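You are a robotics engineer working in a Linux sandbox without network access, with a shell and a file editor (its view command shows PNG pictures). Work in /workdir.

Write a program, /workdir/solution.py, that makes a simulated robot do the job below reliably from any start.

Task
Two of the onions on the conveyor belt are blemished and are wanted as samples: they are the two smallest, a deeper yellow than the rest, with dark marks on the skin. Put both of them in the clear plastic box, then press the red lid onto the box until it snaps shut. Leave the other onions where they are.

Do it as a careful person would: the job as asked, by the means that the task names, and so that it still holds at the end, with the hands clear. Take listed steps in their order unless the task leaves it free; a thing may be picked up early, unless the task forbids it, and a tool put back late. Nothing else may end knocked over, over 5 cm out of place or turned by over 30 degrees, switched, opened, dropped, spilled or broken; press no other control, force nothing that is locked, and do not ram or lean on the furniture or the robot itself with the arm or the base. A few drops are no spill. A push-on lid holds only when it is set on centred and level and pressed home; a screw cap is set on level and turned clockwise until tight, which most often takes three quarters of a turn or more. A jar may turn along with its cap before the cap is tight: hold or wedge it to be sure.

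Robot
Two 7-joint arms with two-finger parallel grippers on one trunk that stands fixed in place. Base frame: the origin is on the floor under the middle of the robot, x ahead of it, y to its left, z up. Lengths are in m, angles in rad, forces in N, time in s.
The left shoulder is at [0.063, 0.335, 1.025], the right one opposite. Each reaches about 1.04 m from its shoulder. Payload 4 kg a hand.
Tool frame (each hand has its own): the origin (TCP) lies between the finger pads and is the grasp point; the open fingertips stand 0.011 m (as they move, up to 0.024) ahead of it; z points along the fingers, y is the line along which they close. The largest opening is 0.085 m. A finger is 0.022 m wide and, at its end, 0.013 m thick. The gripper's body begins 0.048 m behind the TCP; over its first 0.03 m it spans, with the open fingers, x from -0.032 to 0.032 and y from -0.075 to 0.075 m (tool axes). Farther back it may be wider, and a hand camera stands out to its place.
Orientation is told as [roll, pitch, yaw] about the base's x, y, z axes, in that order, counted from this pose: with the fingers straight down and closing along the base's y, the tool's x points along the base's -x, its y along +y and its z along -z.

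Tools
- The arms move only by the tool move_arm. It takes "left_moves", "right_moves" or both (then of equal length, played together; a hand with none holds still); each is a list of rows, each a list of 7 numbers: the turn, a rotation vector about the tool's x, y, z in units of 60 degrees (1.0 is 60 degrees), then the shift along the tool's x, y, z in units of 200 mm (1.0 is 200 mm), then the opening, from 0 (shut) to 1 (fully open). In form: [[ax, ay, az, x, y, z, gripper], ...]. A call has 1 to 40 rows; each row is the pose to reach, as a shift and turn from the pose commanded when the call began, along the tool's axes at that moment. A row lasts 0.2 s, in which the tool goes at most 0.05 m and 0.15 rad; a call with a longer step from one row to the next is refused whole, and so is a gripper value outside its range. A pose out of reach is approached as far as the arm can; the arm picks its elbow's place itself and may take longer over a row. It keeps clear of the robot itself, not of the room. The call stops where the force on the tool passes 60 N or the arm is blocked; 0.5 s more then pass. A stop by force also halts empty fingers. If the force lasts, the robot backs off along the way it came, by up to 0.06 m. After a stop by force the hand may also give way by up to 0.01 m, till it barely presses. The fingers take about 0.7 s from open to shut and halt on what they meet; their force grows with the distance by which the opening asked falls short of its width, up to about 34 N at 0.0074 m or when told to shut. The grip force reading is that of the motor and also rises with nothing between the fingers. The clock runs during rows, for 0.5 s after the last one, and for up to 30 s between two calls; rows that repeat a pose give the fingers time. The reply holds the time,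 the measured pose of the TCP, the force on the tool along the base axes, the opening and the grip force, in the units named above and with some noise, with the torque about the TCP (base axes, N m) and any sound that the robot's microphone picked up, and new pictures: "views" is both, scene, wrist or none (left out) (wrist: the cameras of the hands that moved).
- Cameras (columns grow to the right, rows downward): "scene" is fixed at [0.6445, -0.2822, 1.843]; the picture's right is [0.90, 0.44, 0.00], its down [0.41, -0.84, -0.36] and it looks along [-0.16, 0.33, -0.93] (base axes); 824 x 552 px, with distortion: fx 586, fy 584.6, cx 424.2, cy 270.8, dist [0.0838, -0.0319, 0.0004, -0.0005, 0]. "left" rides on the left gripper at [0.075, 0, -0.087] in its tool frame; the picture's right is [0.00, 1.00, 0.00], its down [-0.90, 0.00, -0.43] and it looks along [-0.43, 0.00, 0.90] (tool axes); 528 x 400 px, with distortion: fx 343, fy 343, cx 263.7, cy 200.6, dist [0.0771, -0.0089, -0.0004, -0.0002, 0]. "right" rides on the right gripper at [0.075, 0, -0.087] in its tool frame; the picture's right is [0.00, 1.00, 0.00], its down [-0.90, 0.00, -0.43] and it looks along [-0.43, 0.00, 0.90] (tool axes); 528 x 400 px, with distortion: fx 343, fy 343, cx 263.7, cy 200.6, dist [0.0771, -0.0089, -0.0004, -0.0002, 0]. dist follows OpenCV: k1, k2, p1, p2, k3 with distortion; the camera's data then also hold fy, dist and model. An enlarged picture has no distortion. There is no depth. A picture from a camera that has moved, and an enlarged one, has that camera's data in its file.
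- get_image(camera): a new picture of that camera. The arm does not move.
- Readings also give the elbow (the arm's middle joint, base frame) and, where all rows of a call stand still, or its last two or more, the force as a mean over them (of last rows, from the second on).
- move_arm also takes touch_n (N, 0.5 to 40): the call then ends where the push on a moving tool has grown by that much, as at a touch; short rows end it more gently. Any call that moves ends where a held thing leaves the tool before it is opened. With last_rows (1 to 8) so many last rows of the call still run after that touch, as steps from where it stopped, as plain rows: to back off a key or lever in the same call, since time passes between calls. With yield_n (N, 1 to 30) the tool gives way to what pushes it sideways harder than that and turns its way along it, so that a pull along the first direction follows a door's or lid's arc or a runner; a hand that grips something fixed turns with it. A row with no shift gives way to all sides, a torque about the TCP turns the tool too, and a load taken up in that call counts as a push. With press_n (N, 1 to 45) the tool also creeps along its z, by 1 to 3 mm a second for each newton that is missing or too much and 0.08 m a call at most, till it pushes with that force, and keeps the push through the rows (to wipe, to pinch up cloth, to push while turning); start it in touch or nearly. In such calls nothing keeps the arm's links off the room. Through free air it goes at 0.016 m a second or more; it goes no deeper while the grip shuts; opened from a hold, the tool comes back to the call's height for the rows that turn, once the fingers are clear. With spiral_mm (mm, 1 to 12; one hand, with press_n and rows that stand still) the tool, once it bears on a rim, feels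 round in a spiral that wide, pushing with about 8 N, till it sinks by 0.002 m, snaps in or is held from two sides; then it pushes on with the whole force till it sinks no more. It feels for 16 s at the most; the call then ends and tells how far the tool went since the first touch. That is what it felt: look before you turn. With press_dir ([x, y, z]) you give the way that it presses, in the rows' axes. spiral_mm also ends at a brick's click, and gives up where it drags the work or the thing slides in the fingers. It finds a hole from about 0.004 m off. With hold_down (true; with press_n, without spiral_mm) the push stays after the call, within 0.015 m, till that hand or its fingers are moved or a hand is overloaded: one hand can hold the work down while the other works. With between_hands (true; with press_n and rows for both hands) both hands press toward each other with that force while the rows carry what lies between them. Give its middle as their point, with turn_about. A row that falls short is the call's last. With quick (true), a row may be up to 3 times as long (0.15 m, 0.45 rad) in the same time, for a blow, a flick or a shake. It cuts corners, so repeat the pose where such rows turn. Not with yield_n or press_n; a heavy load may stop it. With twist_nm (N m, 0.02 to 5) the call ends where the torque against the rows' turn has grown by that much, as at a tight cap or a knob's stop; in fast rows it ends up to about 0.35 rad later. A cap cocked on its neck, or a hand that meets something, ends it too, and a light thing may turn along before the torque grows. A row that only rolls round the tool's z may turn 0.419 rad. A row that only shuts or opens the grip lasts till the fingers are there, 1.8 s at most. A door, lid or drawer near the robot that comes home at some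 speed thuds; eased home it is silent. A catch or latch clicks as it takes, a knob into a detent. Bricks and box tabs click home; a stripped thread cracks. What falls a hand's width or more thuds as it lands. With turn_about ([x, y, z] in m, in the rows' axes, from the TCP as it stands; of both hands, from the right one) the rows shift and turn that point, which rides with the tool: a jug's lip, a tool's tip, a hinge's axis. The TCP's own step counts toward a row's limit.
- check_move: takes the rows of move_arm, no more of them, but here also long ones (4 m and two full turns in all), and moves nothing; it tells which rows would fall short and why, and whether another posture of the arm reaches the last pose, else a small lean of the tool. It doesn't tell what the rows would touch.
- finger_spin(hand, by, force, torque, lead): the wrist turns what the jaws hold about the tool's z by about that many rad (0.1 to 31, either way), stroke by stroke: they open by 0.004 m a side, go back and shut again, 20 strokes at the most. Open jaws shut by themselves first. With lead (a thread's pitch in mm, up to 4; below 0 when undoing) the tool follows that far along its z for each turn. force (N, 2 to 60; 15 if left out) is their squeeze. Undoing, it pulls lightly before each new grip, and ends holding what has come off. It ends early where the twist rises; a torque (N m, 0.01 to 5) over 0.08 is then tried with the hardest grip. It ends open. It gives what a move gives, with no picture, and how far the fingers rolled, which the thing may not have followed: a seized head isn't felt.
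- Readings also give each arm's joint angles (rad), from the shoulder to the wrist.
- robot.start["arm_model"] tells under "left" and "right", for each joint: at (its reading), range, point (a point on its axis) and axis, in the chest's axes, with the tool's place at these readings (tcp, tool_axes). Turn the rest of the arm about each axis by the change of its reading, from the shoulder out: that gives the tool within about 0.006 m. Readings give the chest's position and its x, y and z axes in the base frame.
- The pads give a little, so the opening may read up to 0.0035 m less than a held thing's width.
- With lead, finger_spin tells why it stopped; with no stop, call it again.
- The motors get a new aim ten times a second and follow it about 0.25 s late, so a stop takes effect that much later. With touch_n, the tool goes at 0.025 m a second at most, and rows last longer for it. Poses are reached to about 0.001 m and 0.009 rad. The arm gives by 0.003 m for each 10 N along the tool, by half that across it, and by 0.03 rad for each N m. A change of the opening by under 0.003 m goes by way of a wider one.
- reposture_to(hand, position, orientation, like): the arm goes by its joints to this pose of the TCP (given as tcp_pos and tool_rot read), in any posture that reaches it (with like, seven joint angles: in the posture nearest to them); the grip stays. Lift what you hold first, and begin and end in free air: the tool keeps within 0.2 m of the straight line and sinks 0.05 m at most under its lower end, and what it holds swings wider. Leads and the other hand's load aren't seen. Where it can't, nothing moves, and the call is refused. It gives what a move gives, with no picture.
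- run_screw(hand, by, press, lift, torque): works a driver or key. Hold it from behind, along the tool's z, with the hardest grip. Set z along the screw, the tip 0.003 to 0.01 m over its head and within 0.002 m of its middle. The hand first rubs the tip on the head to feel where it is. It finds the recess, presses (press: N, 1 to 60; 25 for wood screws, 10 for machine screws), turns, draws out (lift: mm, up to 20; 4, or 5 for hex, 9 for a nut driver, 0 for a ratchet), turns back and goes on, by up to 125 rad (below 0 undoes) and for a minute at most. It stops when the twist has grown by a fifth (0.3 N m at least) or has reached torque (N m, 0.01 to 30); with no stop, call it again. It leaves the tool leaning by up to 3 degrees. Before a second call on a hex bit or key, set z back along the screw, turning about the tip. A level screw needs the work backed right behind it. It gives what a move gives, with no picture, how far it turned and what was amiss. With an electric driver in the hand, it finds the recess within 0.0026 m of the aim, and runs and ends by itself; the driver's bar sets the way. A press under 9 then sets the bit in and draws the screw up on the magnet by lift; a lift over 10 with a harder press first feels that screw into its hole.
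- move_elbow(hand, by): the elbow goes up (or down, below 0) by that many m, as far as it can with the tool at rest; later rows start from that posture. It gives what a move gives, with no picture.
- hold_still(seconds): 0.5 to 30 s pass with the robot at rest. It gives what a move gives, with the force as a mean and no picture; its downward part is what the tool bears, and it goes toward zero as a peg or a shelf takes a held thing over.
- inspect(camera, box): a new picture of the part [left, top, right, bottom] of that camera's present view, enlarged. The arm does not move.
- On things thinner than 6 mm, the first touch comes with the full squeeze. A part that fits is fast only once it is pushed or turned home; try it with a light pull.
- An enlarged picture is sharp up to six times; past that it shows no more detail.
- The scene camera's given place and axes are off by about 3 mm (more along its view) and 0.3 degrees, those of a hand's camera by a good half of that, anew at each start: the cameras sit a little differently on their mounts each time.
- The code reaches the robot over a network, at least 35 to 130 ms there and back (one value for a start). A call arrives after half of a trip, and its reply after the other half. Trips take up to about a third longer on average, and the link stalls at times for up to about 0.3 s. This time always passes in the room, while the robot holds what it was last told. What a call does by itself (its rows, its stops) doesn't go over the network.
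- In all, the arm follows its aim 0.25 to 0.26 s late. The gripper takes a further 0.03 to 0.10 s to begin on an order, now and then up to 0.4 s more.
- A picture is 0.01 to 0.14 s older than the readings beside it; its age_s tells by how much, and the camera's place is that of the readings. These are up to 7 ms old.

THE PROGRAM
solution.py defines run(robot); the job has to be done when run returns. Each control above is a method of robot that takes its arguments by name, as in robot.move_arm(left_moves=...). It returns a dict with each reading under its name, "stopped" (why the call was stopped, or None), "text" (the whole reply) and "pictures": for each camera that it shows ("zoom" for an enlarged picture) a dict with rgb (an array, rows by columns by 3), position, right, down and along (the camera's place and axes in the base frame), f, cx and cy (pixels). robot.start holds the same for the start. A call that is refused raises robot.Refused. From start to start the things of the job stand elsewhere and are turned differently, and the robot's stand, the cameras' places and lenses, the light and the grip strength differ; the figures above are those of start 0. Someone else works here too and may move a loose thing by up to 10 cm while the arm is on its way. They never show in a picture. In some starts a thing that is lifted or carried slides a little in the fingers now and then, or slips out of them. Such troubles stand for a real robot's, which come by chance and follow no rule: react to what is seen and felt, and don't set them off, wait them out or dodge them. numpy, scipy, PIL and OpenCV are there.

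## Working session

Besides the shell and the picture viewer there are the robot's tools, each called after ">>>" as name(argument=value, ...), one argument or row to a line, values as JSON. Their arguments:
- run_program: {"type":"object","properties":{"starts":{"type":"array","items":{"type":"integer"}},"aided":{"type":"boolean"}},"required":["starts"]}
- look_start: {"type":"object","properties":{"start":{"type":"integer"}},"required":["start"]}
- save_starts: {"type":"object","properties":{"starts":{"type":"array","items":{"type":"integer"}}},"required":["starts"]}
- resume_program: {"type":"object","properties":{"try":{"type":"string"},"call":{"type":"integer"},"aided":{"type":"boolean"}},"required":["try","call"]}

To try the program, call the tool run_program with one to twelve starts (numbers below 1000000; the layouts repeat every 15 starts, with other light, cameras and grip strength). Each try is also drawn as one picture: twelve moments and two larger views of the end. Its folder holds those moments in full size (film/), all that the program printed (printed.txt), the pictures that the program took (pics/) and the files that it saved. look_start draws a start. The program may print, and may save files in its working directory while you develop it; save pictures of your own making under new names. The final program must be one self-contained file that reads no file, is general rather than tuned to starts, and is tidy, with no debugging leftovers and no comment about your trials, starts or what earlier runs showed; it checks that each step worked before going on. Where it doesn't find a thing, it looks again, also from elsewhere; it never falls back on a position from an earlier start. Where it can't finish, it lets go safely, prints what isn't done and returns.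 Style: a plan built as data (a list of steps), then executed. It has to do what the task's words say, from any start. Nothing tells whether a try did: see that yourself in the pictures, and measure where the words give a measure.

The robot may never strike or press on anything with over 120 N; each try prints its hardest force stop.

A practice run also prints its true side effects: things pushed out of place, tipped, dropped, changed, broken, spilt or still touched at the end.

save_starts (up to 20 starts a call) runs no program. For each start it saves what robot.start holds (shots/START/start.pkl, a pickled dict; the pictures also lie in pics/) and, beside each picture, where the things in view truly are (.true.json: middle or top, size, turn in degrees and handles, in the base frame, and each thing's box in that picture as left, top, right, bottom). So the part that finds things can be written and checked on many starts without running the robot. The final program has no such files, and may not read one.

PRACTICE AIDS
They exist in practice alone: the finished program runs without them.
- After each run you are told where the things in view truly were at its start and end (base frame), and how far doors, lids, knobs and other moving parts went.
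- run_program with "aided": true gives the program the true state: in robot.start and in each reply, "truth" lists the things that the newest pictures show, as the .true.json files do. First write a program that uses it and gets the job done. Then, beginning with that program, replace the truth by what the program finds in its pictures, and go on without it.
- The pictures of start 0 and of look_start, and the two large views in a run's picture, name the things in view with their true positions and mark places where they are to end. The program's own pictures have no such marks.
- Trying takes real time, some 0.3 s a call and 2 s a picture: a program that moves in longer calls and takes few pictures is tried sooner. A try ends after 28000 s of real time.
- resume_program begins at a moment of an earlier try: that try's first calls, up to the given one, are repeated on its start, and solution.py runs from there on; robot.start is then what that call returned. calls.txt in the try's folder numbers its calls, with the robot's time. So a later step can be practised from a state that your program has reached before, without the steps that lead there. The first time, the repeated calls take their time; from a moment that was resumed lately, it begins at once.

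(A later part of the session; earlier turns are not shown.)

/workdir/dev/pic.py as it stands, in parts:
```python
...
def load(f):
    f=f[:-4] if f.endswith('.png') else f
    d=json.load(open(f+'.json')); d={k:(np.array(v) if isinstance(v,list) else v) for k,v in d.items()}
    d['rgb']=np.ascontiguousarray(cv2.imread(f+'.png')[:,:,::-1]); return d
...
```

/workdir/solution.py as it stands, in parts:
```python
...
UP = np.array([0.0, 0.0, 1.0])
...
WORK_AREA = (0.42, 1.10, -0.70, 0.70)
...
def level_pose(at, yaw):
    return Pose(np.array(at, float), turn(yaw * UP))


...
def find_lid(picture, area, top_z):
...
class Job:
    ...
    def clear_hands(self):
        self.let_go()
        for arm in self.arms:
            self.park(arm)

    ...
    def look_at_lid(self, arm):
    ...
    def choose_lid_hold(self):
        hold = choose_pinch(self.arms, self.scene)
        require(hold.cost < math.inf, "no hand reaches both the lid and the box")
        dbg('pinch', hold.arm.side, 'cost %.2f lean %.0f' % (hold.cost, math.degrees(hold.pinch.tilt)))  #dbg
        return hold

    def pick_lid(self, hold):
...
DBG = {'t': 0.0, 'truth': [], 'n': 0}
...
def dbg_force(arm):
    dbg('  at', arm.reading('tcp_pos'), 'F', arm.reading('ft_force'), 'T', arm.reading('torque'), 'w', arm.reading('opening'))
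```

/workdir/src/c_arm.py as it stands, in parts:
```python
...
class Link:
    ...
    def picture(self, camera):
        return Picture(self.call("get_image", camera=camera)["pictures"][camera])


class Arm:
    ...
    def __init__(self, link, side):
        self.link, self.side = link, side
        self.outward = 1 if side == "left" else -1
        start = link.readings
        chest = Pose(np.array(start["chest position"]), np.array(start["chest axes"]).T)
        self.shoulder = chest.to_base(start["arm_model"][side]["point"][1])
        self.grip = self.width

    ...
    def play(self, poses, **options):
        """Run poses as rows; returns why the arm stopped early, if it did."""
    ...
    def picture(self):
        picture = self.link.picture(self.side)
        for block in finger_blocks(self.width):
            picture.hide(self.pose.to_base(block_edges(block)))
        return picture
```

>>> run_program(
  starts=[0],
  aided=true,
)

```text
start 0: the program ran to its end; ended at 199 s after 78 calls; force stops 0; side effects: none; picture: runs/015_start0/film.png
truly, at the start (base frame, m): blemished onion middle [0.728, 0.219, 0.882], turned 29.0 degrees; sample box middle [0.547, 0.072, 0.899], turned -144.0 degrees; blemished onion middle [0.757, -0.181, 0.882], turned -65.0 degrees; lid middle [0.59, -0.228, 0.868], turned 0.0 degrees
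truly, at the end (base frame, m): sample box middle [0.548, 0.074, 0.899], turned -144.0 degrees
se short by 0.0016, width 0.0662
[ 26  76.6]   find_box 0.91 1.00
[ 26  76.6] box at [0.546  0.0726 0.9495] yaw 35.9 tilt 0.0 | err [-1.   0.6  1.5] yaw -0.1 true tilt 0
[ 26  76.6]   onions (0.572,0.086) d64.2 y0.26 m0.04 e0.97 *[-1 -1  1]
[ 26  76.6] STEP the second blemished onion is in the box
[ 29  94.1]   onions (0.727,0.125) d70.4 y0.06 m0.00 e1.00 [-1  2  2] ; (0.727,0.220) d63.8 y0.15 m0.00 e0.95 *[-1  1  1]
[ 29  94.1] grasp left cost 0.07 lean 0
[ 32 101.3]   onions (0.728,0.219) d64.6 y0.20 m0.05 e1.00 *[0 0 2] ; (0.729,0.120) d75.6 y0.04 m0.00 e0.45 [ 1 -3  3]
[ 38 111.1]   follow_box 0.71 0.21
[ 38 111.1]   follow_box wide 0.71 0.21
[ 38 111.1] box beside load at [0.5481 0.0735 0.9495] yaw 34.7 tilt 0.0 | err [1.1 1.5 1.5] yaw -1.3 true tilt 0
[ 40 117.0] release short by 0.0011, width 0.0651
[ 44 123.0]   find_box 0.91 1.00
[ 44 123.0] box at [0.5463 0.0739 0.9473] yaw 35.8 tilt 0.0 | err [-0.7  1.9 -0.7] yaw -0.2 true tilt 0
[ 44 123.0]   onions (0.573,0.088) d64.2 y0.26 m0.05 e0.97 *[ 0  1 -2] ; (0.504,0.064) d64.0 y0.19 m0.01 e0.92 *[-1  1 -2]
[ 44 123.0] STEP the lid lies centred and level on the box
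[ 44 123.0] pinch right cost 1.31 lean 0
[ 47 132.4]   find_lid 1.00 1.00
[ 47 132.4] lid at [ 0.5891 -0.2278  0.878 ] yaw -0.1 tilt 0.3 | err [-0.9  0.3  1.5] yaw -0.1 true tilt 0
[ 47 132.4] pinch right cost 1.31 lean 0
[ 50 141.9] lid close 0.98 0.40 at [ 0.5894 -0.2277  0.878 ] yaw -0.1 tilt 0.3 | err [-0.6  0.4  1.5] yaw -0.1 true tilt 0
[ 54 148.7] pinch touch True dz -0.0032
[ 59 155.9] lid held 1.00 0.22 at [0.5811 0.0983 1.0075] yaw 35.3 tilt 11.8 | err [-0.5  0.3 -0.9] yaw -0.7 true tilt 12
[ 59 155.9]   in jaws [ 0.1 -0.9  0. ] [-0.1  0.1 -0.2]
[ 59 155.9]   follow_box 0.91 0.24
[ 59 155.9] box beside load at [0.5454 0.0719 0.9473] yaw 35.6 tilt 0.0 | err [-1.6 -0.1 -0.7] yaw -0.4 true tilt 0
[ 63 162.4] hook touch True lift 0.0030
[ 64 166.0]   at [0.4678, 0.0169, 0.9794] F [-1.5, -2.2, -0.1] T [-0.11, 0.07, -0.03] w 0.0121
[ 68 173.2]   find_lid 1.00 1.00
[ 68 173.2] lid at [0.5475 0.0745 0.9574] yaw 35.8 tilt 0.4 | err [-1.5  0.5  0.9] yaw -0.2 true tilt 0
[ 68 173.2] STEP the lid has snapped shut
[ 73 188.1] press touch z 0.9761
[ 74 190.5]   > heard: snap
[ 74 190.5]   at [0.5488, 0.0739, 0.9743] F [-4.0, 2.8, 21.9] T [0.11, 0.16, 0.02] w 0.0
[ 77 194.7]   find_lid 1.00 1.00
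[ 77 194.7] lid at [0.5475 0.0755 0.9541] yaw 35.7 tilt 0.6 | err [-0.5  1.6 -0.4] yaw -0.3 true tilt 0
Both samples are in the box and the lid is shut.
```

View /workdir/runs/015_start0/film.png

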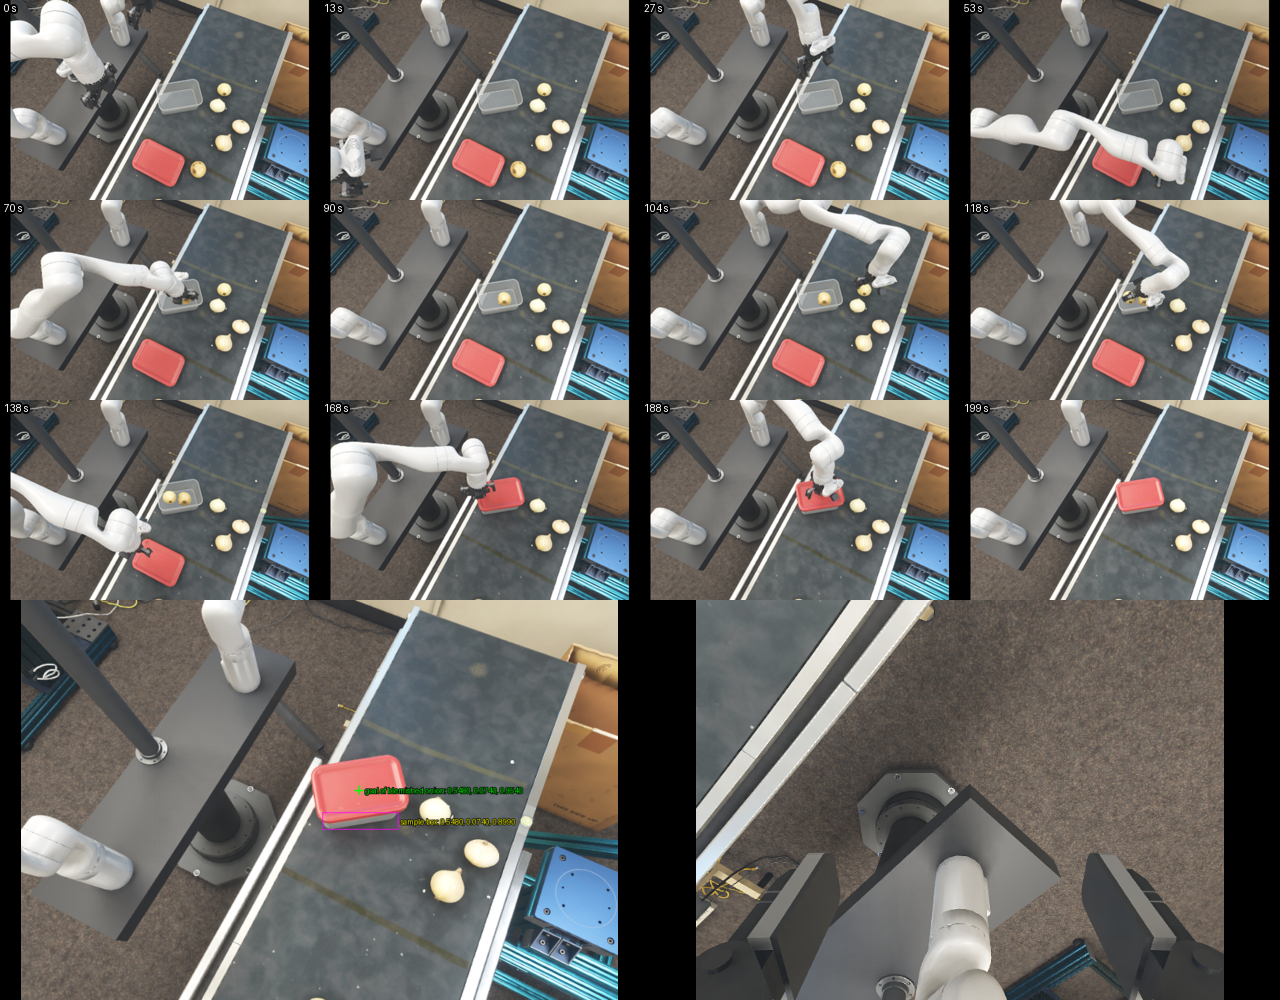

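>>> run_program(
  starts=[1,2,3,4,5,6,7],
  aided=true,
)

```text
start 1: the program ran to its end; ended at 172 s after 74 calls; force stops 0; side effects: none; picture: runs/016_start1/film.png
truly, at the start (base frame, m): blemished onion middle [0.778, 0.262, 0.882], turned 86.0 degrees; sample box middle [0.61, 0.39, 0.899], turned -162.0 degrees; blemished onion middle [0.9, 0.072, 0.882], turned 100.0 degrees; lid middle [0.64, 0.015, 0.868], turned 0.0 degrees; onion middle [0.724, -0.145, 0.883], turned 0.0 degrees; onion middle [0.778, 0.365, 0.885], turned 0.0 degrees
truly, at the end (base frame, m): lid middle [0.611, 0.39, 0.946], turned 19.0 degrees
t by 0.0047, width 0.0683
[ 24  65.3]   find_box 0.94 1.00
[ 24  65.3] box at [0.6105 0.3884 0.9495] yaw 18.5 tilt 0.0 | err [ 0.5 -1.6  1.5] yaw -0.5 true tilt 0
[ 24  65.3]   onions (0.630,0.420) d66.2 y0.29 m0.07 e1.00 *[ 1 -2  2]
[ 24  65.3] STEP the second blemished onion is in the box
[ 26  75.5]   onions (0.778,0.364) d67.4 y0.11 m0.00 e1.00 [ 0 -1  0] ; (0.778,0.260) d64.4 y0.19 m0.01 e0.93 *[ 0 -2  2] ; (0.864,0.213) d71.6 y0.20 m0.00 e0.62 [-1 -6  1]
[ 26  75.5] grasp left cost 0.16 lean 10
[ 29  82.2]   onions (0.777,0.260) d65.0 y0.22 m0.03 e0.95 *[-1 -2  2] ; (0.863,0.214) d71.8 y0.19 m0.00 e0.53 [-2 -5  1]
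[ 35  92.2]   follow_box 0.98 0.28
[ 35  92.2] box beside load at [0.609  0.3912 0.9495] yaw 18.5 tilt 0.0 | err [-1.   1.2  1.5] yaw -0.5 true tilt 0
[ 38  98.9] release short by 0.0024, width 0.0651
[ 42 107.1]   find_box 0.94 1.00
[ 42 107.1] box at [0.6106 0.3885 0.9499] yaw 18.5 tilt 0.0 | err [ 0.6 -1.5  1.9] yaw -0.5 true tilt 0
[ 42 107.1]   onions (0.630,0.420) d66.2 y0.30 m0.08 e1.00 *[ 1 -2  2] ; (0.578,0.366) d63.9 y0.20 m0.00 e0.97 *[ 1 -3  1]
[ 42 107.1] STEP the lid lies centred and level on the box
[ 42 107.1] pinch left cost 1.34 lean 0
[ 44 112.2]   find_lid 1.00 0.99
[ 44 112.2] lid at [0.6396 0.0138 0.8787] yaw 0.1 tilt 0.3 | err [-0.4 -1.2  2.2] yaw 0.1 true tilt 0
[ 44 112.2] pinch left cost 1.33 lean 0
[ 47 121.5] lid close 0.98 0.42 at [0.6391 0.0162 0.8787] yaw -0.0 tilt 0.3 | err [-1.   1.2  2.2] yaw -0.0 true tilt 0
[ 51 128.3] pinch touch True dz -0.0041
[ 56 136.1] lid held 1.00 0.22 at [0.6485 0.4009 1.0085] yaw 18.6 tilt 11.8 | err [-0.8  1.4 -0.8] yaw 0.6 true tilt 12
[ 56 136.1]   in jaws [ 0.2 -0.7  0.1] [0.1 0.2 0. ]
[ 56 136.1]   follow_box 0.91 0.23
[ 56 136.1] box beside load at [0.6085 0.3902 0.9499] yaw 18.7 tilt 0.0 | err [-1.5  0.2  1.9] yaw -0.3 true tilt 0
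[ 60 143.3] hook touch True lift -0.0043
[ 61 147.1]   at [0.5175, 0.3597, 0.9759] F [-4.8, -0.3, 3.8] T [-0.04, 0.02, 0.04] w 0.0119
[ 65 154.2]   find_lid 1.00 1.00
[ 65 154.2] lid at [0.6122 0.3883 0.9578] yaw 18.9 tilt 0.1 | err [ 0.2 -1.7  1.3] yaw -0.1 true tilt 0
[ 65 154.2] STEP the lid has snapped shut
[ 69 162.5] press touch z 0.9761
[ 70 164.9]   > heard: snap
[ 70 164.9]   at [0.6143, 0.3895, 0.9743] F [-5.1, -0.6, 22.3] T [-0.03, 0.22, 0.0] w 0.0001
[ 73 168.8]   find_lid 1.00 1.00
[ 73 168.8] lid at [0.6117 0.3882 0.9567] yaw 18.9 tilt 0.1 | err [ 0.8 -1.8  2.2] yaw -0.1 true tilt 0
Both samples are in the box and the lid is shut.

start 2: the program ran to its end; ended at 238 s after 108 calls; force stops 0; side effects: none; picture: runs/016_start2/film.png
truly, at the start (base frame, m): blemished onion middle [0.77, 0.13, 0.882], turned -67.0 degrees; sample box middle [0.622, 0.308, 0.899], turned -68.0 degrees; blemished onion middle [0.878, -0.027, 0.882], turned 46.0 degrees; lid middle [0.64, -0.038, 0.868], turned 0.0 degrees
truly, at the end (base frame, m): 
9]   onions (0.612,0.271) d65.9 y0.28 m0.09 e0.98 *[-1  0  1] ; (0.616,0.345) d64.2 y0.16 m0.01 e0.92 *[-2  0  0]
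[ 60 148.9] ranked -0.8(0.78,0.31) -0.9(0.86,-0.21) -0.9(0.72,-0.20) -0.9(0.91,0.27) -1.2(0.86,0.16) -2.7(0.86,-0.29)
[ 60 148.9] STEP the lid lies centred and level on the box
[ 60 148.9] pinch left cost 1.64 lean 0
[ 62 154.3]   find_lid 1.00 0.98
[ 62 154.3] lid at [ 0.6254 -0.0389  0.8777] yaw -0.8 tilt 0.5 | err [0.4 0.1 1.2] yaw 0.2 true tilt 0
[ 62 154.3] pinch left cost 1.64 lean 0
[ 65 162.9] lid close 1.00 0.40 at [ 0.6258 -0.0402  0.8777] yaw -0.9 tilt 0.5 | err [ 0.8 -1.2  1.2] yaw 0.1 true tilt 0
[ 69 169.8] pinch touch True dz -0.0031
[ 73 177.9]   > stopped in row 16 (left hand): the held thing left the tool; the commanded pose is now the measured one
Setback: the left arm stopped in row 16 (left hand): the held thing left the tool; the commanded pose is now the measured one.
[ 75 181.7]   find_lid 1.00 1.00
[ 77 186.1]   find_lid 1.00 1.00
[ 77 186.1] lid at [0.6185 0.2997 0.9684] yaw 85.1 tilt 5.2 | err [-0.1  0.4  0.9] yaw 0.1 true tilt 5
[ 77 186.1] STEP the lid lies centred and level on the box
[ 77 186.1] pinch left cost 1.29 lean 0
[ 79 188.8]   find_lid 1.00 1.00
[ 79 188.8] lid at [0.6185 0.3    0.9683] yaw 85.0 tilt 4.9 | err [-0.2  0.6  0.8] yaw 0.0 true tilt 5
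[ 79 188.8] pinch left cost 1.29 lean 0
[ 81 192.2] lid close 1.00 0.40 at [0.6188 0.2993 0.9683] yaw -94.8 tilt 4.9 | err [ 0.2 -0.1  0.8] yaw 0.2 true tilt 5
[ 85 198.8] pinch touch True dz -0.0030
[ 90 204.5] lid held 1.00 0.21 at [0.6329 0.269  1.0093] yaw -68.3 tilt 12.0 | err [-0.5 -0.6  0. ] yaw -0.3 true tilt 12
[ 90 204.5]   in jaws [ 0.9 -2.7  0. ] [-0.   0.1 -0.3]
[ 90 204.5]   follow_box 0.97 0.24
[ 90 204.5] box beside load at [0.6215 0.3083 0.9491] yaw -68.1 tilt 0.0 | err [-0.5  0.3  1.1] yaw -0.1 true tilt 0
[ 94 211.0] hook touch True lift -0.0032
[ 95 214.6]   at [0.5887, 0.3991, 0.9763] F [-2.2, 3.4, 3.1] T [-0.03, 0.02, -0.09] w 0.0121
[ 99 219.9]   find_lid 1.00 1.00
[ 99 219.9] lid at [0.6228 0.3078 0.957 ] yaw 111.8 tilt 0.4 | err [-1.2  0.7  0.5] yaw -0.2 true tilt 0
[ 99 219.9] STEP the lid has snapped shut
[103 228.1] press touch z 0.9760
[104 230.5]   > heard: snap
[104 230.5]   at [0.6223, 0.308, 0.9744] F [-4.5, 0.1, 21.9] T [0.03, 0.19, 0.01] w 0.0
[107 234.6]   find_lid 1.00 1.00
[107 234.6] lid at [0.6226 0.3077 0.9559] yaw 111.8 tilt 0.2 | err [-1.4  0.6  1.4] yaw -0.2 true tilt 0
Both samples are in the box and the lid is shut.

start 3: the program ran to its end; ended at 257 s after 98 calls; force stops 0; side effects: none; picture: runs/016_start3/film.png
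truly, at the start (base frame, m): blemished onion middle [0.879, -0.028, 0.882], turned -75.0 degrees; sample box middle [0.6, 0.09, 0.899], turned 143.0 degrees; blemished onion middle [0.917, -0.137, 0.882], turned 98.0 degrees; lid middle [0.64, -0.114, 0.868], turned 0.0 degrees
truly, at the end (base frame, m): sample box middle [0.603, 0.088, 0.899], turned 142.0 degrees
48 142.8]   find_box 0.90 1.00
[ 48 142.8] box at [0.6002 0.0858 0.95  ] yaw 142.4 tilt 0.0 | err [ 0.2 -4.2  2. ] yaw 0.4 true tilt 0
[ 48 142.8]   onions (0.608,0.077) d67.1 y0.30 m0.06 e1.00 *[ 0 -4  6]
[ 48 142.8] ranked 2.8(0.88,-0.03) 0.5(0.91,0.19) -0.7(0.77,0.24) -1.0(0.87,-0.29) -1.4(0.86,0.09) -2.5(0.72,-0.27)
[ 48 142.8] STEP the second blemished onion is in the box
[ 50 155.4]   onions (0.879,-0.034) d64.6 y0.23 m0.02 e0.93 *[-1 -3  2] ; (0.865,0.081) d71.9 y0.23 m0.03 e0.70 [ 0 -9  1]
[ 50 155.4] grasp left cost 1.86 lean 50
[ 53 161.8]   onions (0.880,-0.034) d64.7 y0.31 m0.01 e0.92 *[ 0 -3  2]
[ 59 175.4]   follow_box 0.91 0.32
[ 59 175.4] box beside load at [0.6    0.0856 0.95  ] yaw 142.6 tilt 0.0 | err [ 0.  -4.4  2. ] yaw 0.6 true tilt 0
[ 62 180.9] release short by 0.0005, width 0.0652
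[ 66 186.2]   find_box 0.88 1.00
[ 66 186.2] box at [0.5994 0.0858 0.9499] yaw 142.4 tilt 0.0 | err [-0.6 -4.2  1.9] yaw 0.4 true tilt 0
[ 66 186.2]   onions (0.610,0.075) d66.8 y0.31 m0.06 e1.00 *[ 0 -5  5] ; (0.561,0.122) d64.6 y0.19 m0.04 e1.00 *[-2 -3  2]
[ 66 186.2] STEP the lid lies centred and level on the box
[ 66 186.2] pinch right cost 1.63 lean 0
[ 69 196.3]   find_lid 1.00 1.00
[ 69 196.3] lid at [ 0.6401 -0.1155  0.8762] yaw -0.1 tilt 0.2 | err [ 0.  -1.5 -0.3] yaw -0.1 true tilt 0
[ 69 196.3] pinch right cost 1.62 lean 0
[ 72 205.1] lid close 1.00 0.41 at [ 0.6411 -0.1161  0.8762] yaw 0.0 tilt 0.2 | err [ 1.1 -2.1 -0.3] yaw 0.0 true tilt 0
[ 74 209.3] pinch touch True dz -0.0012
[ 79 216.3] lid held 1.00 0.21 at [0.6328 0.0633 1.0115] yaw -37.4 tilt 12.4 | err [ 0.2 -2.8 -0.8] yaw -0.4 true tilt 12
[ 79 216.3]   in jaws [ 2.2  1.  -0. ] [ 0.2 -0.4 -0. ]
[ 79 216.3]   follow_box 0.86 0.24
[ 79 216.3] box beside load at [0.6004 0.088  0.9499] yaw -37.6 tilt 0.0 | err [ 0.4 -2.   1.9] yaw 0.4 true tilt 0
[ 83 222.3] hook touch True lift 0.0003
[ 84 226.1]   at [0.5234, 0.1462, 0.9803] F [-1.6, 1.7, 0.9] T [0.11, 0.08, -0.02] w 0.0121
[ 88 230.8]   find_lid 1.00 1.00
[ 88 230.8] lid at [0.6028 0.0869 0.9551] yaw 142.4 tilt 0.4 | err [-0.2 -1.1 -1.4] yaw -0.6 true tilt 0
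[ 88 230.8] STEP the lid has snapped shut
[ 93 246.0] press touch z 0.9761
[ 94 248.3]   > heard: snap
[ 94 248.3]   at [0.6026, 0.0871, 0.9746] F [-4.3, 2.5, 22.0] T [0.11, 0.22, 0.02] w 0.0002
[ 97 252.5]   find_lid 1.00 1.00
[ 97 252.5] lid at [0.6024 0.0847 0.9571] yaw 142.4 tilt 0.2 | err [-0.6 -3.3  2.6] yaw -0.6 true tilt 0
Both samples are in the box and the lid is shut.

start 4: the program ran to its end; ended at 235 s after 96 calls; force stops 0; side effects: none; picture: runs/016_start4/film.png
truly, at the start (base frame, m): blemished onion middle [0.78, 0.367, 0.882], turned -95.0 degrees; sample box middle [0.689, 0.029, 0.899], turned -172.0 degrees; blemished onion middle [0.818, -0.212, 0.882], turned -153.0 degrees; lid middle [0.64, -0.169, 0.868], turned 0.0 degrees
truly, at the end (base frame, m): 
   onions (0.631,0.022) d63.9 y0.20 m0.00 e1.00 *[ 0  1 -1] ; (0.718,0.038) d64.4 y0.28 m0.05 e0.95 *[-1  0 -1]
[ 44 114.9] STEP the lid lies centred and level on the box
[ 44 114.9] pinch right cost 1.46 lean 0
[ 47 125.9]   find_lid 1.00 1.00
[ 47 125.9] lid at [ 0.6397 -0.168   0.8763] yaw -0.3 tilt 0.5 | err [-0.4  0.9 -0.2] yaw -0.3 true tilt 0
[ 47 125.9] pinch right cost 1.46 lean 0
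[ 50 135.3] lid close 0.95 0.41 at [ 0.6394 -0.1708  0.8763] yaw -0.1 tilt 0.5 | err [-0.6 -1.8 -0.2] yaw -0.1 true tilt 0
[ 52 139.8] pinch touch True dz -0.0019
[ 56 145.8]   > stopped in row 5 (right hand): the held thing left the tool; the commanded pose is now the measured one
Setback: the right arm stopped in row 5 (right hand): the held thing left the tool; the commanded pose is now the measured one.
[ 59 151.8]   find_lid 0.54 1.00
[ 61 158.1]   find_lid 0.49 1.00
Setback: the lid is not where it was.
[ 63 163.2]   find_lid 0.51 1.00
[ 65 168.4]   find_lid 0.53 1.00
[ 65 168.4] lid at [ 0.6734 -0.0778  0.9156] yaw 6.5 tilt 33.8 | err [-10.9  12.9   2.5] yaw 1.5 true tilt 46
[ 65 168.4] STEP the lid lies centred and level on the box
[ 65 168.4] pinch right cost 1.54 lean 0
[ 67 171.8]   find_lid 1.00 0.92
[ 67 171.8] lid at [ 0.6851 -0.0908  0.9102] yaw 4.5 tilt 46.4 | err [-0.4  1.4 -1.7] yaw -0.5 true tilt 46
[ 67 171.8] pinch right cost 1.55 lean 0
[ 70 180.2] lid close 1.00 0.41 at [ 0.6847 -0.092   0.9089] yaw 4.5 tilt 46.4 | err [-0.8  0.1 -3. ] yaw -0.5 true tilt 46
[ 72 184.4] pinch touch True dz -0.0003
[ 77 190.8] lid held 1.00 0.22 at [0.7283 0.0373 1.0092] yaw 7.4 tilt 12.2 | err [ 0.  -1.4 -2.1] yaw -0.6 true tilt 13
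[ 77 190.8]   in jaws [ 0.6  1.5 -0. ] [ 0.1 -0.2 -0.2]
[ 77 190.8]   follow_box 1.00 0.22
[ 77 190.8] box beside load at [0.6885 0.0275 0.9477] yaw 7.4 tilt 0.0 | err [-0.5 -1.5 -0.3] yaw -0.6 true tilt 0
[ 81 197.4] hook touch True lift -0.0016
[ 82 201.1]   at [0.594, 0.0129, 0.9767] F [-4.5, -0.5, 1.1] T [0.03, 0.03, 0.03] w 0.012
[ 86 207.6]   find_lid 1.00 1.00
[ 86 207.6] lid at [0.6905 0.0301 0.9555] yaw 7.2 tilt 0.7 | err [-0.6  1.1 -1. ] yaw -0.8 true tilt 0
[ 86 207.6] STEP the lid has snapped shut
[ 91 224.3] press touch z 0.9771
[ 92 226.6]   > heard: snap
[ 92 226.6]   at [0.6868, 0.0319, 0.9754] F [-4.5, 2.8, 20.8] T [0.12, 0.23, 0.03] w 0.0
[ 95 230.0]   find_lid 1.00 0.98
[ 95 230.0] lid at [0.6907 0.0296 0.9548] yaw 7.5 tilt 0.2 | err [-0.3  0.6  0.3] yaw -0.5 true tilt 0
Both samples are in the box and the lid is shut.

start 5: the program ran to its end; ended at 175 s after 66 calls; force stops 0; side effects: none; picture: runs/016_start5/film.png
truly, at the start (base frame, m): blemished onion middle [0.862, 0.292, 0.882], turned -77.0 degrees; sample box middle [0.615, 0.128, 0.899], turned 92.0 degrees; blemished onion middle [0.887, -0.142, 0.882], turned 163.0 degrees; lid middle [0.64, -0.221, 0.868], turned 0.0 degrees
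truly, at the end (base frame, m): blemished onion middle [0.606, 0.106, 0.884], turned -56.0 degrees; sample box middle [0.616, 0.129, 0.899], turned 92.0 degrees; blemished onion middle [0.619, 0.17, 0.886], turned 162.0 degrees
1]   onions (0.863,-0.023) d72.3 y0.20 m0.00 e1.00 [-2 -6 -3] ; (0.885,-0.143) d66.3 y0.29 m0.07 e0.95 *[-2 -1 -1]
[ 10  44.1] grasp right cost 0.44 lean 30
[ 13  51.9]   onions (0.885,-0.143) d67.2 y0.36 m0.10 e0.98 *[-2 -1  0] ; (0.864,-0.023) d72.4 y0.30 m0.02 e0.43 [-1 -6 -4]
[ 19  63.3]   follow_box 1.00 0.28
[ 19  63.3] box beside load at [0.614  0.1274 0.9457] yaw 91.8 tilt 0.0 | err [-1.  -0.6 -2.3] yaw -0.2 true tilt 0
[ 22  70.4] release short by 0.0008, width 0.0681
[ 26  76.4]   find_box 1.00 1.00
[ 26  76.4] box at [0.6138 0.126  0.9481] yaw 91.7 tilt 0.0 | err [-1.2 -2.   0.1] yaw -0.3 true tilt 0
[ 26  76.4]   onions (0.617,0.167) d64.2 y0.33 m0.04 e0.83 *[-1 -1 -1]
[ 26  76.4] STEP the second blemished onion is in the box
[ 29  93.0]   onions (0.861,0.293) d63.6 y0.13 m0.00 e0.97 *[-1  1  0]
[ 29  93.0] grasp left cost 0.32 lean 25
[ 32  99.1]   onions (0.862,0.292) d63.5 y0.21 m0.00 e1.00 *[0 0 0]
[ 37 108.3]   follow_box 1.00 0.23
[ 37 108.3] box beside load at [0.6144 0.1305 0.9481] yaw 90.4 tilt 0.0 | err [-0.6  2.5  0.1] yaw -1.6 true tilt 0
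[ 40 115.1] release short by 0.0005, width 0.0656
[ 44 121.5]   find_box 1.00 1.00
[ 44 121.5] box at [0.6152 0.1279 0.9455] yaw 91.6 tilt 0.0 | err [ 0.2 -0.1 -2.5] yaw -0.4 true tilt 0
[ 44 121.5]   onions (0.604,0.104) d65.1 y0.14 m0.03 e1.00 *[-1 -1 -1] ; (0.619,0.170) d63.4 y0.24 m0.03 e0.88 *[ 1  2 -4]
[ 44 121.5] STEP the lid lies centred and level on the box
[ 44 121.5] pinch right cost 1.76 lean 0
[ 47 131.4]   find_lid 1.00 1.00
[ 47 131.4] lid at [ 0.6388 -0.2226  0.8765] yaw 0.1 tilt 0.1 | err [-1.2 -1.6  0. ] yaw 0.1 true tilt 0
[ 47 131.4] pinch right cost 1.76 lean 0
[ 50 142.0] lid close 1.00 0.40 at [ 0.6403 -0.2204  0.8765] yaw 0.0 tilt 0.1 | err [0.2 0.6 0. ] yaw 0.0 true tilt 0
[ 52 146.4] pinch touch True dz -0.0016
[ 57 154.5] lid held 1.00 0.21 at [0.6112 0.1685 1.0055] yaw 91.6 tilt 12.2 | err [-1.8 -0.7  0.2] yaw -0.4 true tilt 12
[ 57 154.5]   in jaws [-0.3  1.3 -0. ] [-0.1 -0.2 -0.1]
[ 57 154.5]   follow_box 0.97 0.24
[ 57 154.5] box beside load at [0.6135 0.1262 0.9455] yaw 91.8 tilt 0.0 | err [-1.5 -1.8 -2.5] yaw -0.2 true tilt 0
[ 60 160.2] hook touch True lift -0.0004
[ 61 163.8]   at [0.6186, 0.0315, 0.9763] F [-0.5, -3.6, 3.2] T [0.01, 0.05, 0.04] w 0.0116
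[ 62 165.8]   > heard: snap
[ 65 169.7]   find_lid 1.00 1.00
[ 65 169.7] lid at [0.6145 0.1277 0.9559] yaw 92.1 tilt 0.0 | err [-1.5 -2.3 -0.6] yaw 0.1 true tilt 0
Both samples are in the box and the lid is shut.

start 6: the program ran to its end; ended at 174 s after 73 calls; force stops 0; side effects: none; picture: runs/016_start6/film.png
truly, at the start (base frame, m): blemished onion middle [0.606, 0.127, 0.882], turned 89.0 degrees; sample box middle [0.596, -0.096, 0.899], turned 166.0 degrees; blemished onion middle [0.776, -0.33, 0.882], turned -28.0 degrees; lid middle [0.59, -0.279, 0.868], turned 0.0 degrees; onion middle [0.674, -0.439, 0.883], turned 0.0 degrees
truly, at the end (base frame, m): 
67.5]   find_box 0.94 1.00
[ 23  67.5] box at [ 0.5969 -0.0964  0.9471] yaw 165.5 tilt 0.0 | err [ 0.9 -0.4 -0.9] yaw -0.5 true tilt 0
[ 23  67.5]   onions (0.646,-0.089) d67.3 y0.35 m0.07 e0.98 *[1 0 3]
[ 23  67.5] STEP the second blemished onion is in the box
[ 25  78.9]   onions (0.728,0.071) d70.1 y0.18 m0.00 e1.00 [ 0 -1  0] ; (0.607,0.126) d64.4 y0.22 m0.01 e0.93 *[ 1 -1 -1]
[ 25  78.9] grasp right cost 0.08 lean 10
[ 28  85.1]   onions (0.608,0.126) d64.9 y0.24 m0.02 e0.92 *[ 2 -1  0] ; (0.727,0.071) d68.7 y0.26 m0.01 e0.48 [-1 -1 -3]
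[ 34  94.9]   follow_box 0.80 0.30
[ 34  94.9]   follow_box wide 0.80 0.30
[ 34  94.9] box beside load at [ 0.5974 -0.0954  0.9471] yaw 166.8 tilt 0.0 | err [ 1.4  0.6 -0.9] yaw 0.8 true tilt 0
[ 37 103.0] release short by 0.0014, width 0.0628
[ 41 109.5]   find_box 0.95 1.00
[ 41 109.5] box at [ 0.5968 -0.0968  0.947 ] yaw 165.5 tilt 0.0 | err [ 0.8 -0.8 -1. ] yaw -0.5 true tilt 0
[ 41 109.5]   onions (0.646,-0.090) d67.1 y0.36 m0.06 e0.98 *[ 1 -1  3] ; (0.563,-0.109) d64.3 y0.24 m0.02 e0.90 *[ 1 -1 -2]
[ 41 109.5] STEP the lid lies centred and level on the box
[ 41 109.5] pinch right cost 1.33 lean 0
[ 43 114.7]   find_lid 1.00 1.00
[ 43 114.7] lid at [ 0.5905 -0.2799  0.876 ] yaw -0.0 tilt 0.1 | err [ 0.5 -0.8 -0.5] yaw -0.0 true tilt 0
[ 43 114.7] pinch right cost 1.32 lean 0
[ 46 124.7] lid close 1.00 0.40 at [ 0.5908 -0.2789  0.876 ] yaw -0.0 tilt 0.1 | err [ 0.8  0.1 -0.5] yaw -0.0 true tilt 0
[ 50 131.3] pinch touch True dz -0.0008
[ 55 138.3] lid held 1.00 0.21 at [ 0.636  -0.1076  1.0068] yaw -14.7 tilt 12.3 | err [ 0.8 -1.  -0.5] yaw -0.7 true tilt 12
[ 55 138.3]   in jaws [ 1.6 -0.3 -0. ] [ 0.1 -0.2 -0.2]
[ 55 138.3]   follow_box 1.00 0.24
[ 55 138.3] box beside load at [ 0.5968 -0.096   0.947 ] yaw -14.4 tilt 0.0 | err [ 0.8  0.  -1. ] yaw -0.4 true tilt 0
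[ 59 144.5] hook touch True lift 0.0035
[ 60 148.3]   at [0.5039, -0.0724, 0.9805] F [-2.7, 0.2, -0.6] T [0.07, 0.14, 0.01] w 0.0118
[ 64 154.7]   find_lid 1.00 1.00
[ 64 154.7] lid at [ 0.5999 -0.0968  0.955 ] yaw 165.7 tilt 0.5 | err [ 0.9 -0.7 -1.5] yaw -0.3 true tilt 0
[ 64 154.7] STEP the lid has snapped shut
[ 68 162.7] press touch z 0.9760
[ 69 165.1]   > heard: snap
[ 69 165.1]   at [0.5992, -0.0977, 0.9744] F [-3.6, -3.0, 21.8] T [-0.13, 0.17, 0.01] w 0.0001
[ 72 169.4]   find_lid 1.00 0.99
[ 72 169.4] lid at [ 0.5998 -0.0965  0.9541] yaw 165.7 tilt 0.5 | err [ 0.8 -0.5 -0.4] yaw -0.3 true tilt 0
Both samples are in the box and the lid is shut.

start 7: the program ran to its end; ended at 218 s after 90 calls; force stops 0; side effects: none; picture: runs/016_start7/film.png
truly, at the start (base frame, m): blemished onion middle [0.681, 0.31, 0.882], turned 138.0 degrees; sample box middle [0.549, 0.131, 0.899], turned -117.0 degrees; blemished onion middle [0.817, -0.041, 0.882], turned -168.0 degrees; lid middle [0.59, -0.138, 0.868], turned 0.0 degrees; onion middle [0.728, 0.212, 0.885], turned 0.0 degrees
truly, at the end (base frame, m): sample box middle [0.549, 0.131, 0.899], turned -117.0 degrees
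125.5] lid at [ 0.5908 -0.1382  0.8808] yaw -179.8 tilt 0.1 | err [ 0.8 -0.2  4.3] yaw 0.2 true tilt 0
[ 47 125.5] pinch left cost 1.46 lean 0
[ 50 133.9] lid close 0.86 0.41 at [ 0.5903 -0.1388  0.8808] yaw 0.1 tilt 0.1 | err [ 0.3 -0.8  4.3] yaw 0.1 true tilt 0
[ 53 139.8] pinch touch True dz -0.0055
[ 55 143.3]   > stopped in row 5 (left hand): the held thing left the tool; the commanded pose is now the measured one
Setback: the left arm stopped in row 5 (left hand): the held thing left the tool; the commanded pose is now the measured one.
[ 58 149.5]   find_lid 1.00 1.00
[ 58 149.5]   find_box 0.93 1.00
[ 60 158.6]   find_box 0.96 1.00
[ 60 158.6] box at [0.55   0.1316 0.951 ] yaw 62.9 tilt 0.0 | err [1.  0.6 3. ] yaw -0.1 true tilt 0
[ 60 158.6]   onions (0.530,0.092) d66.3 y0.11 m0.02 e1.00 *[3 0 5] ; (0.570,0.171) d65.4 y0.23 m0.03 e0.83 *[3 1 3]
[ 60 158.6] ranked -0.1(0.86,0.16) -0.3(0.82,0.06) -0.5(0.68,-0.30) -0.7(0.73,0.21)
[ 60 158.6] STEP the lid lies centred and level on the box
[ 60 158.6] pinch left cost 1.45 lean 0
[ 62 163.3]   find_lid 1.00 1.00
[ 62 163.3] lid at [ 0.5895 -0.1375  0.8812] yaw 0.2 tilt 0.2 | err [ 0.5 -0.4  4.7] yaw 0.2 true tilt 0
[ 62 163.3] pinch left cost 1.46 lean 0
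[ 65 171.8] lid close 0.82 0.42 at [ 0.5889 -0.1384  0.8812] yaw 0.1 tilt 0.2 | err [-0.1 -1.4  4.7] yaw 0.1 true tilt 0
[ 69 178.6] pinch touch True dz -0.0059
[ 74 185.8] lid held 1.00 0.22 at [0.5682 0.1675 1.0106] yaw 63.1 tilt 11.3 | err [-0.  -1.   5.3] yaw 0.1 true tilt 9
[ 74 185.8]   in jaws [0.7 0.7 0.1] [0.3 0.6 0.2]
[ 74 185.8]   follow_box 0.88 0.23
[ 74 185.8] box beside load at [0.5495 0.1304 0.951 ] yaw 62.7 tilt 0.0 | err [ 0.5 -0.6  3. ] yaw -0.3 true tilt 0
[ 77 189.7]   > stopped in row 2 (left hand): the held thing left the tool; the commanded pose is now the measured one
Setback: the left arm stopped in row 2 (left hand): the held thing left the tool; the commanded pose is now the measured one.
[ 79 193.9]   find_lid 1.00 1.00
[ 81 198.9]   find_lid 0.99 0.96
[ 81 198.9] lid at [0.5495 0.1307 0.9597] yaw 63.1 tilt 1.2 | err [ 0.6 -0.1  3.2] yaw 0.1 true tilt 0
[ 81 198.9] STEP the lid has snapped shut
[ 85 207.2]   > heard: snap
[ 85 207.2] press touch z 0.9762
[ 86 209.5]   at [0.5497, 0.1302, 0.9757] F [-4.4, 3.4, 21.1] T [0.09, 0.17, -0.05] w 0.0
[ 89 213.7]   find_lid 1.00 1.00
[ 89 213.7] lid at [0.5494 0.1304 0.9595] yaw 63.1 tilt 1.0 | err [ 0.5 -0.5  3. ] yaw 0.1 true tilt 0
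Both samples are in the box and the lid is shut.
```

```bash
cd /workdir && grep -h -B2 -A1 -E "Setback" runs/016_start{2,3}/printed.txt | cut -c1-200; grep -E "onions|ranked" runs/016_start3/printed.txt | head -12 | cut -c1-220
cat > dev/exp.py <<'E'
import sys
s=''.join(open(f'/workdir/src/{n}.py').read() for n in('a_head','b_vision','c_arm','d_plan','e_job','z_dbg'))
s+='\n\n'+open(sys.argv[1]).read()
compile(s,'solution.py','exec')
open('/workdir/solution.py','w').write(s)
E
cat > dev/x_pull.py <<'E'
def show(job):
    job.link.picture('scene')
    for t in DBG['truth']:
        if t['name'] in ('lid','sample box'): print('  ',t['name'],t['centre'],t['yaw'],t['tilt'])
def run(robot):
    job=Job(robot)
    job.clear_hands()
    p=job.link.picture('scene')
    lid=find_lid(p,WORK_AREA,0.956)
    job.scene.lid=lid; job.scene.box=level_pose(lid.at-UP*0.0085,lid.yaw)
    show(job)
    job.look_at_lid(job.choose_lid_hold().arm)
    hold=job.choose_lid_hold()
    job.pick_lid(hold)
    hold.arm.play([hold.arm.pose]*4); dbg_force(hold.arm)
    show(job)
E
python3 - <<'E'
import re
s=open('/workdir/src/c_arm.py').read()
print('arm_model' in s)
E
sed -i 's/^def run(robot):\n    job=Job/XX/' dev/x_pull.py
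python3 - <<'E'
import pickle
m=pickle.load(open('/workdir/shots/0/start.pkl','rb'))['arm_model']
s=open('/workdir/dev/x_pull.py').read()
open('/workdir/dev/x_model.py','w').write("MODEL=%r\n"%{k:{'point':v['point']} for k,v in m.items()})
open('/workdir/dev/x_pull.py','w').write(open('/workdir/dev/x_model.py').read()+s.replace("    job=Job(robot)","    robot.start.setdefault('arm_model',MODEL)\n    job=Job(robot)"))
E
python3 dev/exp.py dev/x_pull.py
```

```text
[ 52 129.1] pinch touch True dz -0.0037
[ 56 134.4]   > stopped in row 1 (left hand): the held thing left the tool; the commanded pose is now the measured one
Setback: the left arm stopped in row 1 (left hand): the held thing left the tool; the commanded pose is now the measured one.
[ 58 139.4]   find_lid 1.00 1.00
--
[ 69 169.8] pinch touch True dz -0.0031
[ 73 177.9]   > stopped in row 16 (left hand): the held thing left the tool; the commanded pose is now the measured one
Setback: the left arm stopped in row 16 (left hand): the held thing left the tool; the commanded pose is now the measured one.
[ 75 181.7]   find_lid 1.00 1.00
--
[ 39 113.2]   follow_box 0.51 0.32
[ 39 113.2]   follow_box wide 0.51 0.32
Setback: the box is not where it was.
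[ 46 133.6]   find_lid 1.00 1.00
[  7  26.8]   onions 
[  7  26.8] ranked 5.1(0.92,-0.14) 2.9(0.88,-0.03) 0.4(0.91,0.19) -0.7(0.77,0.24) -1.0(0.87,-0.29) -1.4(0.86,0.09) -2.4(0.72,-0.27)
[ 10  44.1]   onions (0.917,-0.138) d65.0 y0.29 m0.05 e0.97 *[ 0 -1  3] ; (0.879,-0.031) d63.6 y0.26 m0.00 e0.97 *[ 0 -3  2]
[ 13  50.5]   onions (0.918,-0.138) d65.1 y0.35 m0.07 e0.93 *[ 1 -1  3] ; (0.880,-0.030) d62.6 y0.32 m0.00 e0.42 *[ 1 -2  2]
[ 26  73.9]   onions (0.608,0.079) d67.4 y0.34 m0.07 e1.00 *[ 0 -2  2]
[ 30  94.2]   onions (0.878,-0.032) d65.2 y0.22 m0.02 e0.92 *[-1 -4 -1]
[ 33 101.6]   onions (0.879,-0.031) d65.7 y0.31 m0.01 e0.93 *[ 0 -3  0]
[ 48 142.8]   onions (0.608,0.077) d67.1 y0.30 m0.06 e1.00 *[ 0 -4  6]
[ 48 142.8] ranked 2.8(0.88,-0.03) 0.5(0.91,0.19) -0.7(0.77,0.24) -1.0(0.87,-0.29) -1.4(0.86,0.09) -2.5(0.72,-0.27)
[ 50 155.4]   onions (0.879,-0.034) d64.6 y0.23 m0.02 e0.93 *[-1 -3  2] ; (0.865,0.081) d71.9 y0.23 m0.03 e0.70 [ 0 -9  1]
[ 53 161.8]   onions (0.880,-0.034) d64.7 y0.31 m0.01 e0.92 *[ 0 -3  2]
[ 66 186.2]   onions (0.610,0.075) d66.8 y0.31 m0.06 e1.00 *[ 0 -5  5] ; (0.561,0.122) d64.6 y0.19 m0.04 e1.00 *[-2 -3  2]
True
```

>>> resume_program(
  try="runs/016_start5",
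  call=66,
  aided=true,
)

```text
start 5: the program crashed; ended at 192 s after 11 calls; force stops 0; side effects: none; picture: runs/017_start5/film.png
truly, at the start (base frame, m): blemished onion middle [0.862, 0.292, 0.882], turned -77.0 degrees; sample box middle [0.615, 0.128, 0.899], turned 92.0 degrees; blemished onion middle [0.887, -0.142, 0.882], turned 163.0 degrees; lid middle [0.64, -0.221, 0.868], turned 0.0 degrees
truly, at the end (base frame, m): lid middle [0.615, 0.139, 0.948], turned 92.0 degrees; onion middle [0.778, 0.129, 0.885], turned 0.0 degrees; onion middle [0.909, 0.083, 0.881], turned 0.0 degrees; onion middle [0.865, -0.017, 0.887], turned 0.0 degrees
[  1   0.0]   find_lid 1.00 1.00
   sample box [0.616, 0.131, 0.899] 92.0 0
[  2   0.0] pinch left cost 1.72 lean 0
[  4 179.4]   find_lid 1.00 1.00
[  4 179.4] lid at [0.6163 0.1312 0.9542] yaw 91.9 tilt 0.2 | err [ 0.3  0.2 -2.3] yaw -0.1 true tilt 0
[  4 179.4] pinch left cost 5.07 lean 0
[  7 184.2] lid close 0.87 0.40 at [0.6146 0.1318 0.9542] yaw -88.1 tilt 0.2 | err [-1.4  0.8 -2.3] yaw -0.1 true tilt 0
[  9 188.5] pinch touch True dz 0.0004
[ 11 191.9]   > stopped in row 5 (left hand): the held thing left the tool; the commanded pose is now the measured one
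Traceback (most recent call last):
  File "solution.py", line 1242, in run
    job.pick_lid(hold)
    ~~~~~~~~~~~~^^^^^^
  File "solution.py", line 1078, in pick_lid
    arm.move(arm.pose.shifted(UP * PINCH_HOVER), row_shift=0.01)
    ~~~~~~~~^^^^^^^^^^^^^^^^^^^^^^^^^^^^^^^^^^^^^^^^^^^^^^^^^^^^
  File "solution.py", line 608, in move
    raise Setback(f"the {self.side} arm {stopped}")
<run_path>.Setback: the left arm stopped in row 5 (left hand): the held thing left the tool; the commanded pose is now the measured one
```

>>> resume_program(
  try="runs/016_start7",
  call=90,
  aided=true,
)

```text
start 7: the program crashed; ended at 234 s after 10 calls; force stops 0; side effects: none; picture: runs/018_start7/film.png
truly, at the start (base frame, m): blemished onion middle [0.681, 0.31, 0.882], turned 138.0 degrees; sample box middle [0.549, 0.131, 0.899], turned -117.0 degrees; blemished onion middle [0.817, -0.041, 0.882], turned -168.0 degrees; lid middle [0.59, -0.138, 0.868], turned 0.0 degrees; onion middle [0.728, 0.212, 0.885], turned 0.0 degrees
truly, at the end (base frame, m): sample box middle [0.548, 0.129, 0.899], turned -117.0 degrees; lid middle [0.548, 0.129, 0.946], turned 63.0 degrees; onion middle [0.728, 0.212, 0.885], turned 0.0 degrees; onion middle [0.815, 0.066, 0.887], turned 0.0 degrees; onion middle [0.859, 0.165, 0.881], turned 0.0 degrees
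[  1   0.0]   find_lid 0.99 1.00
   sample box [0.549, 0.131, 0.899] -117.0 0
[  2   0.0] pinch left cost 5.02 lean 0
[  4 222.6]   find_lid 1.00 0.99
[  4 222.6] lid at [0.5491 0.1307 0.9579] yaw 62.9 tilt 1.2 | err [ 0.2 -0.2  3.4] yaw -0.1 true tilt 0
[  4 222.6] pinch left cost 3.06 lean 0
[  6 225.8] lid close 0.87 0.40 at [0.5492 0.1306 0.9579] yaw -117.4 tilt 1.2 | err [ 0.4 -0.2  3.4] yaw -0.4 true tilt 0
[  8 231.0] pinch touch True dz -0.0062
[ 10 234.1]   > stopped in row 5 (left hand): the held thing left the tool; the commanded pose is now the measured one
Traceback (most recent call last):
  File "solution.py", line 1242, in run
    job.pick_lid(hold)
    ~~~~~~~~~~~~^^^^^^
  File "solution.py", line 1078, in pick_lid
    arm.move(arm.pose.shifted(UP * PINCH_HOVER), row_shift=0.01)
    ~~~~~~~~^^^^^^^^^^^^^^^^^^^^^^^^^^^^^^^^^^^^^^^^^^^^^^^^^^^^
  File "solution.py", line 608, in move
    raise Setback(f"the {self.side} arm {stopped}")
<run_path>.Setback: the left arm stopped in row 5 (left hand): the held thing left the tool; the commanded pose is now the measured one
```

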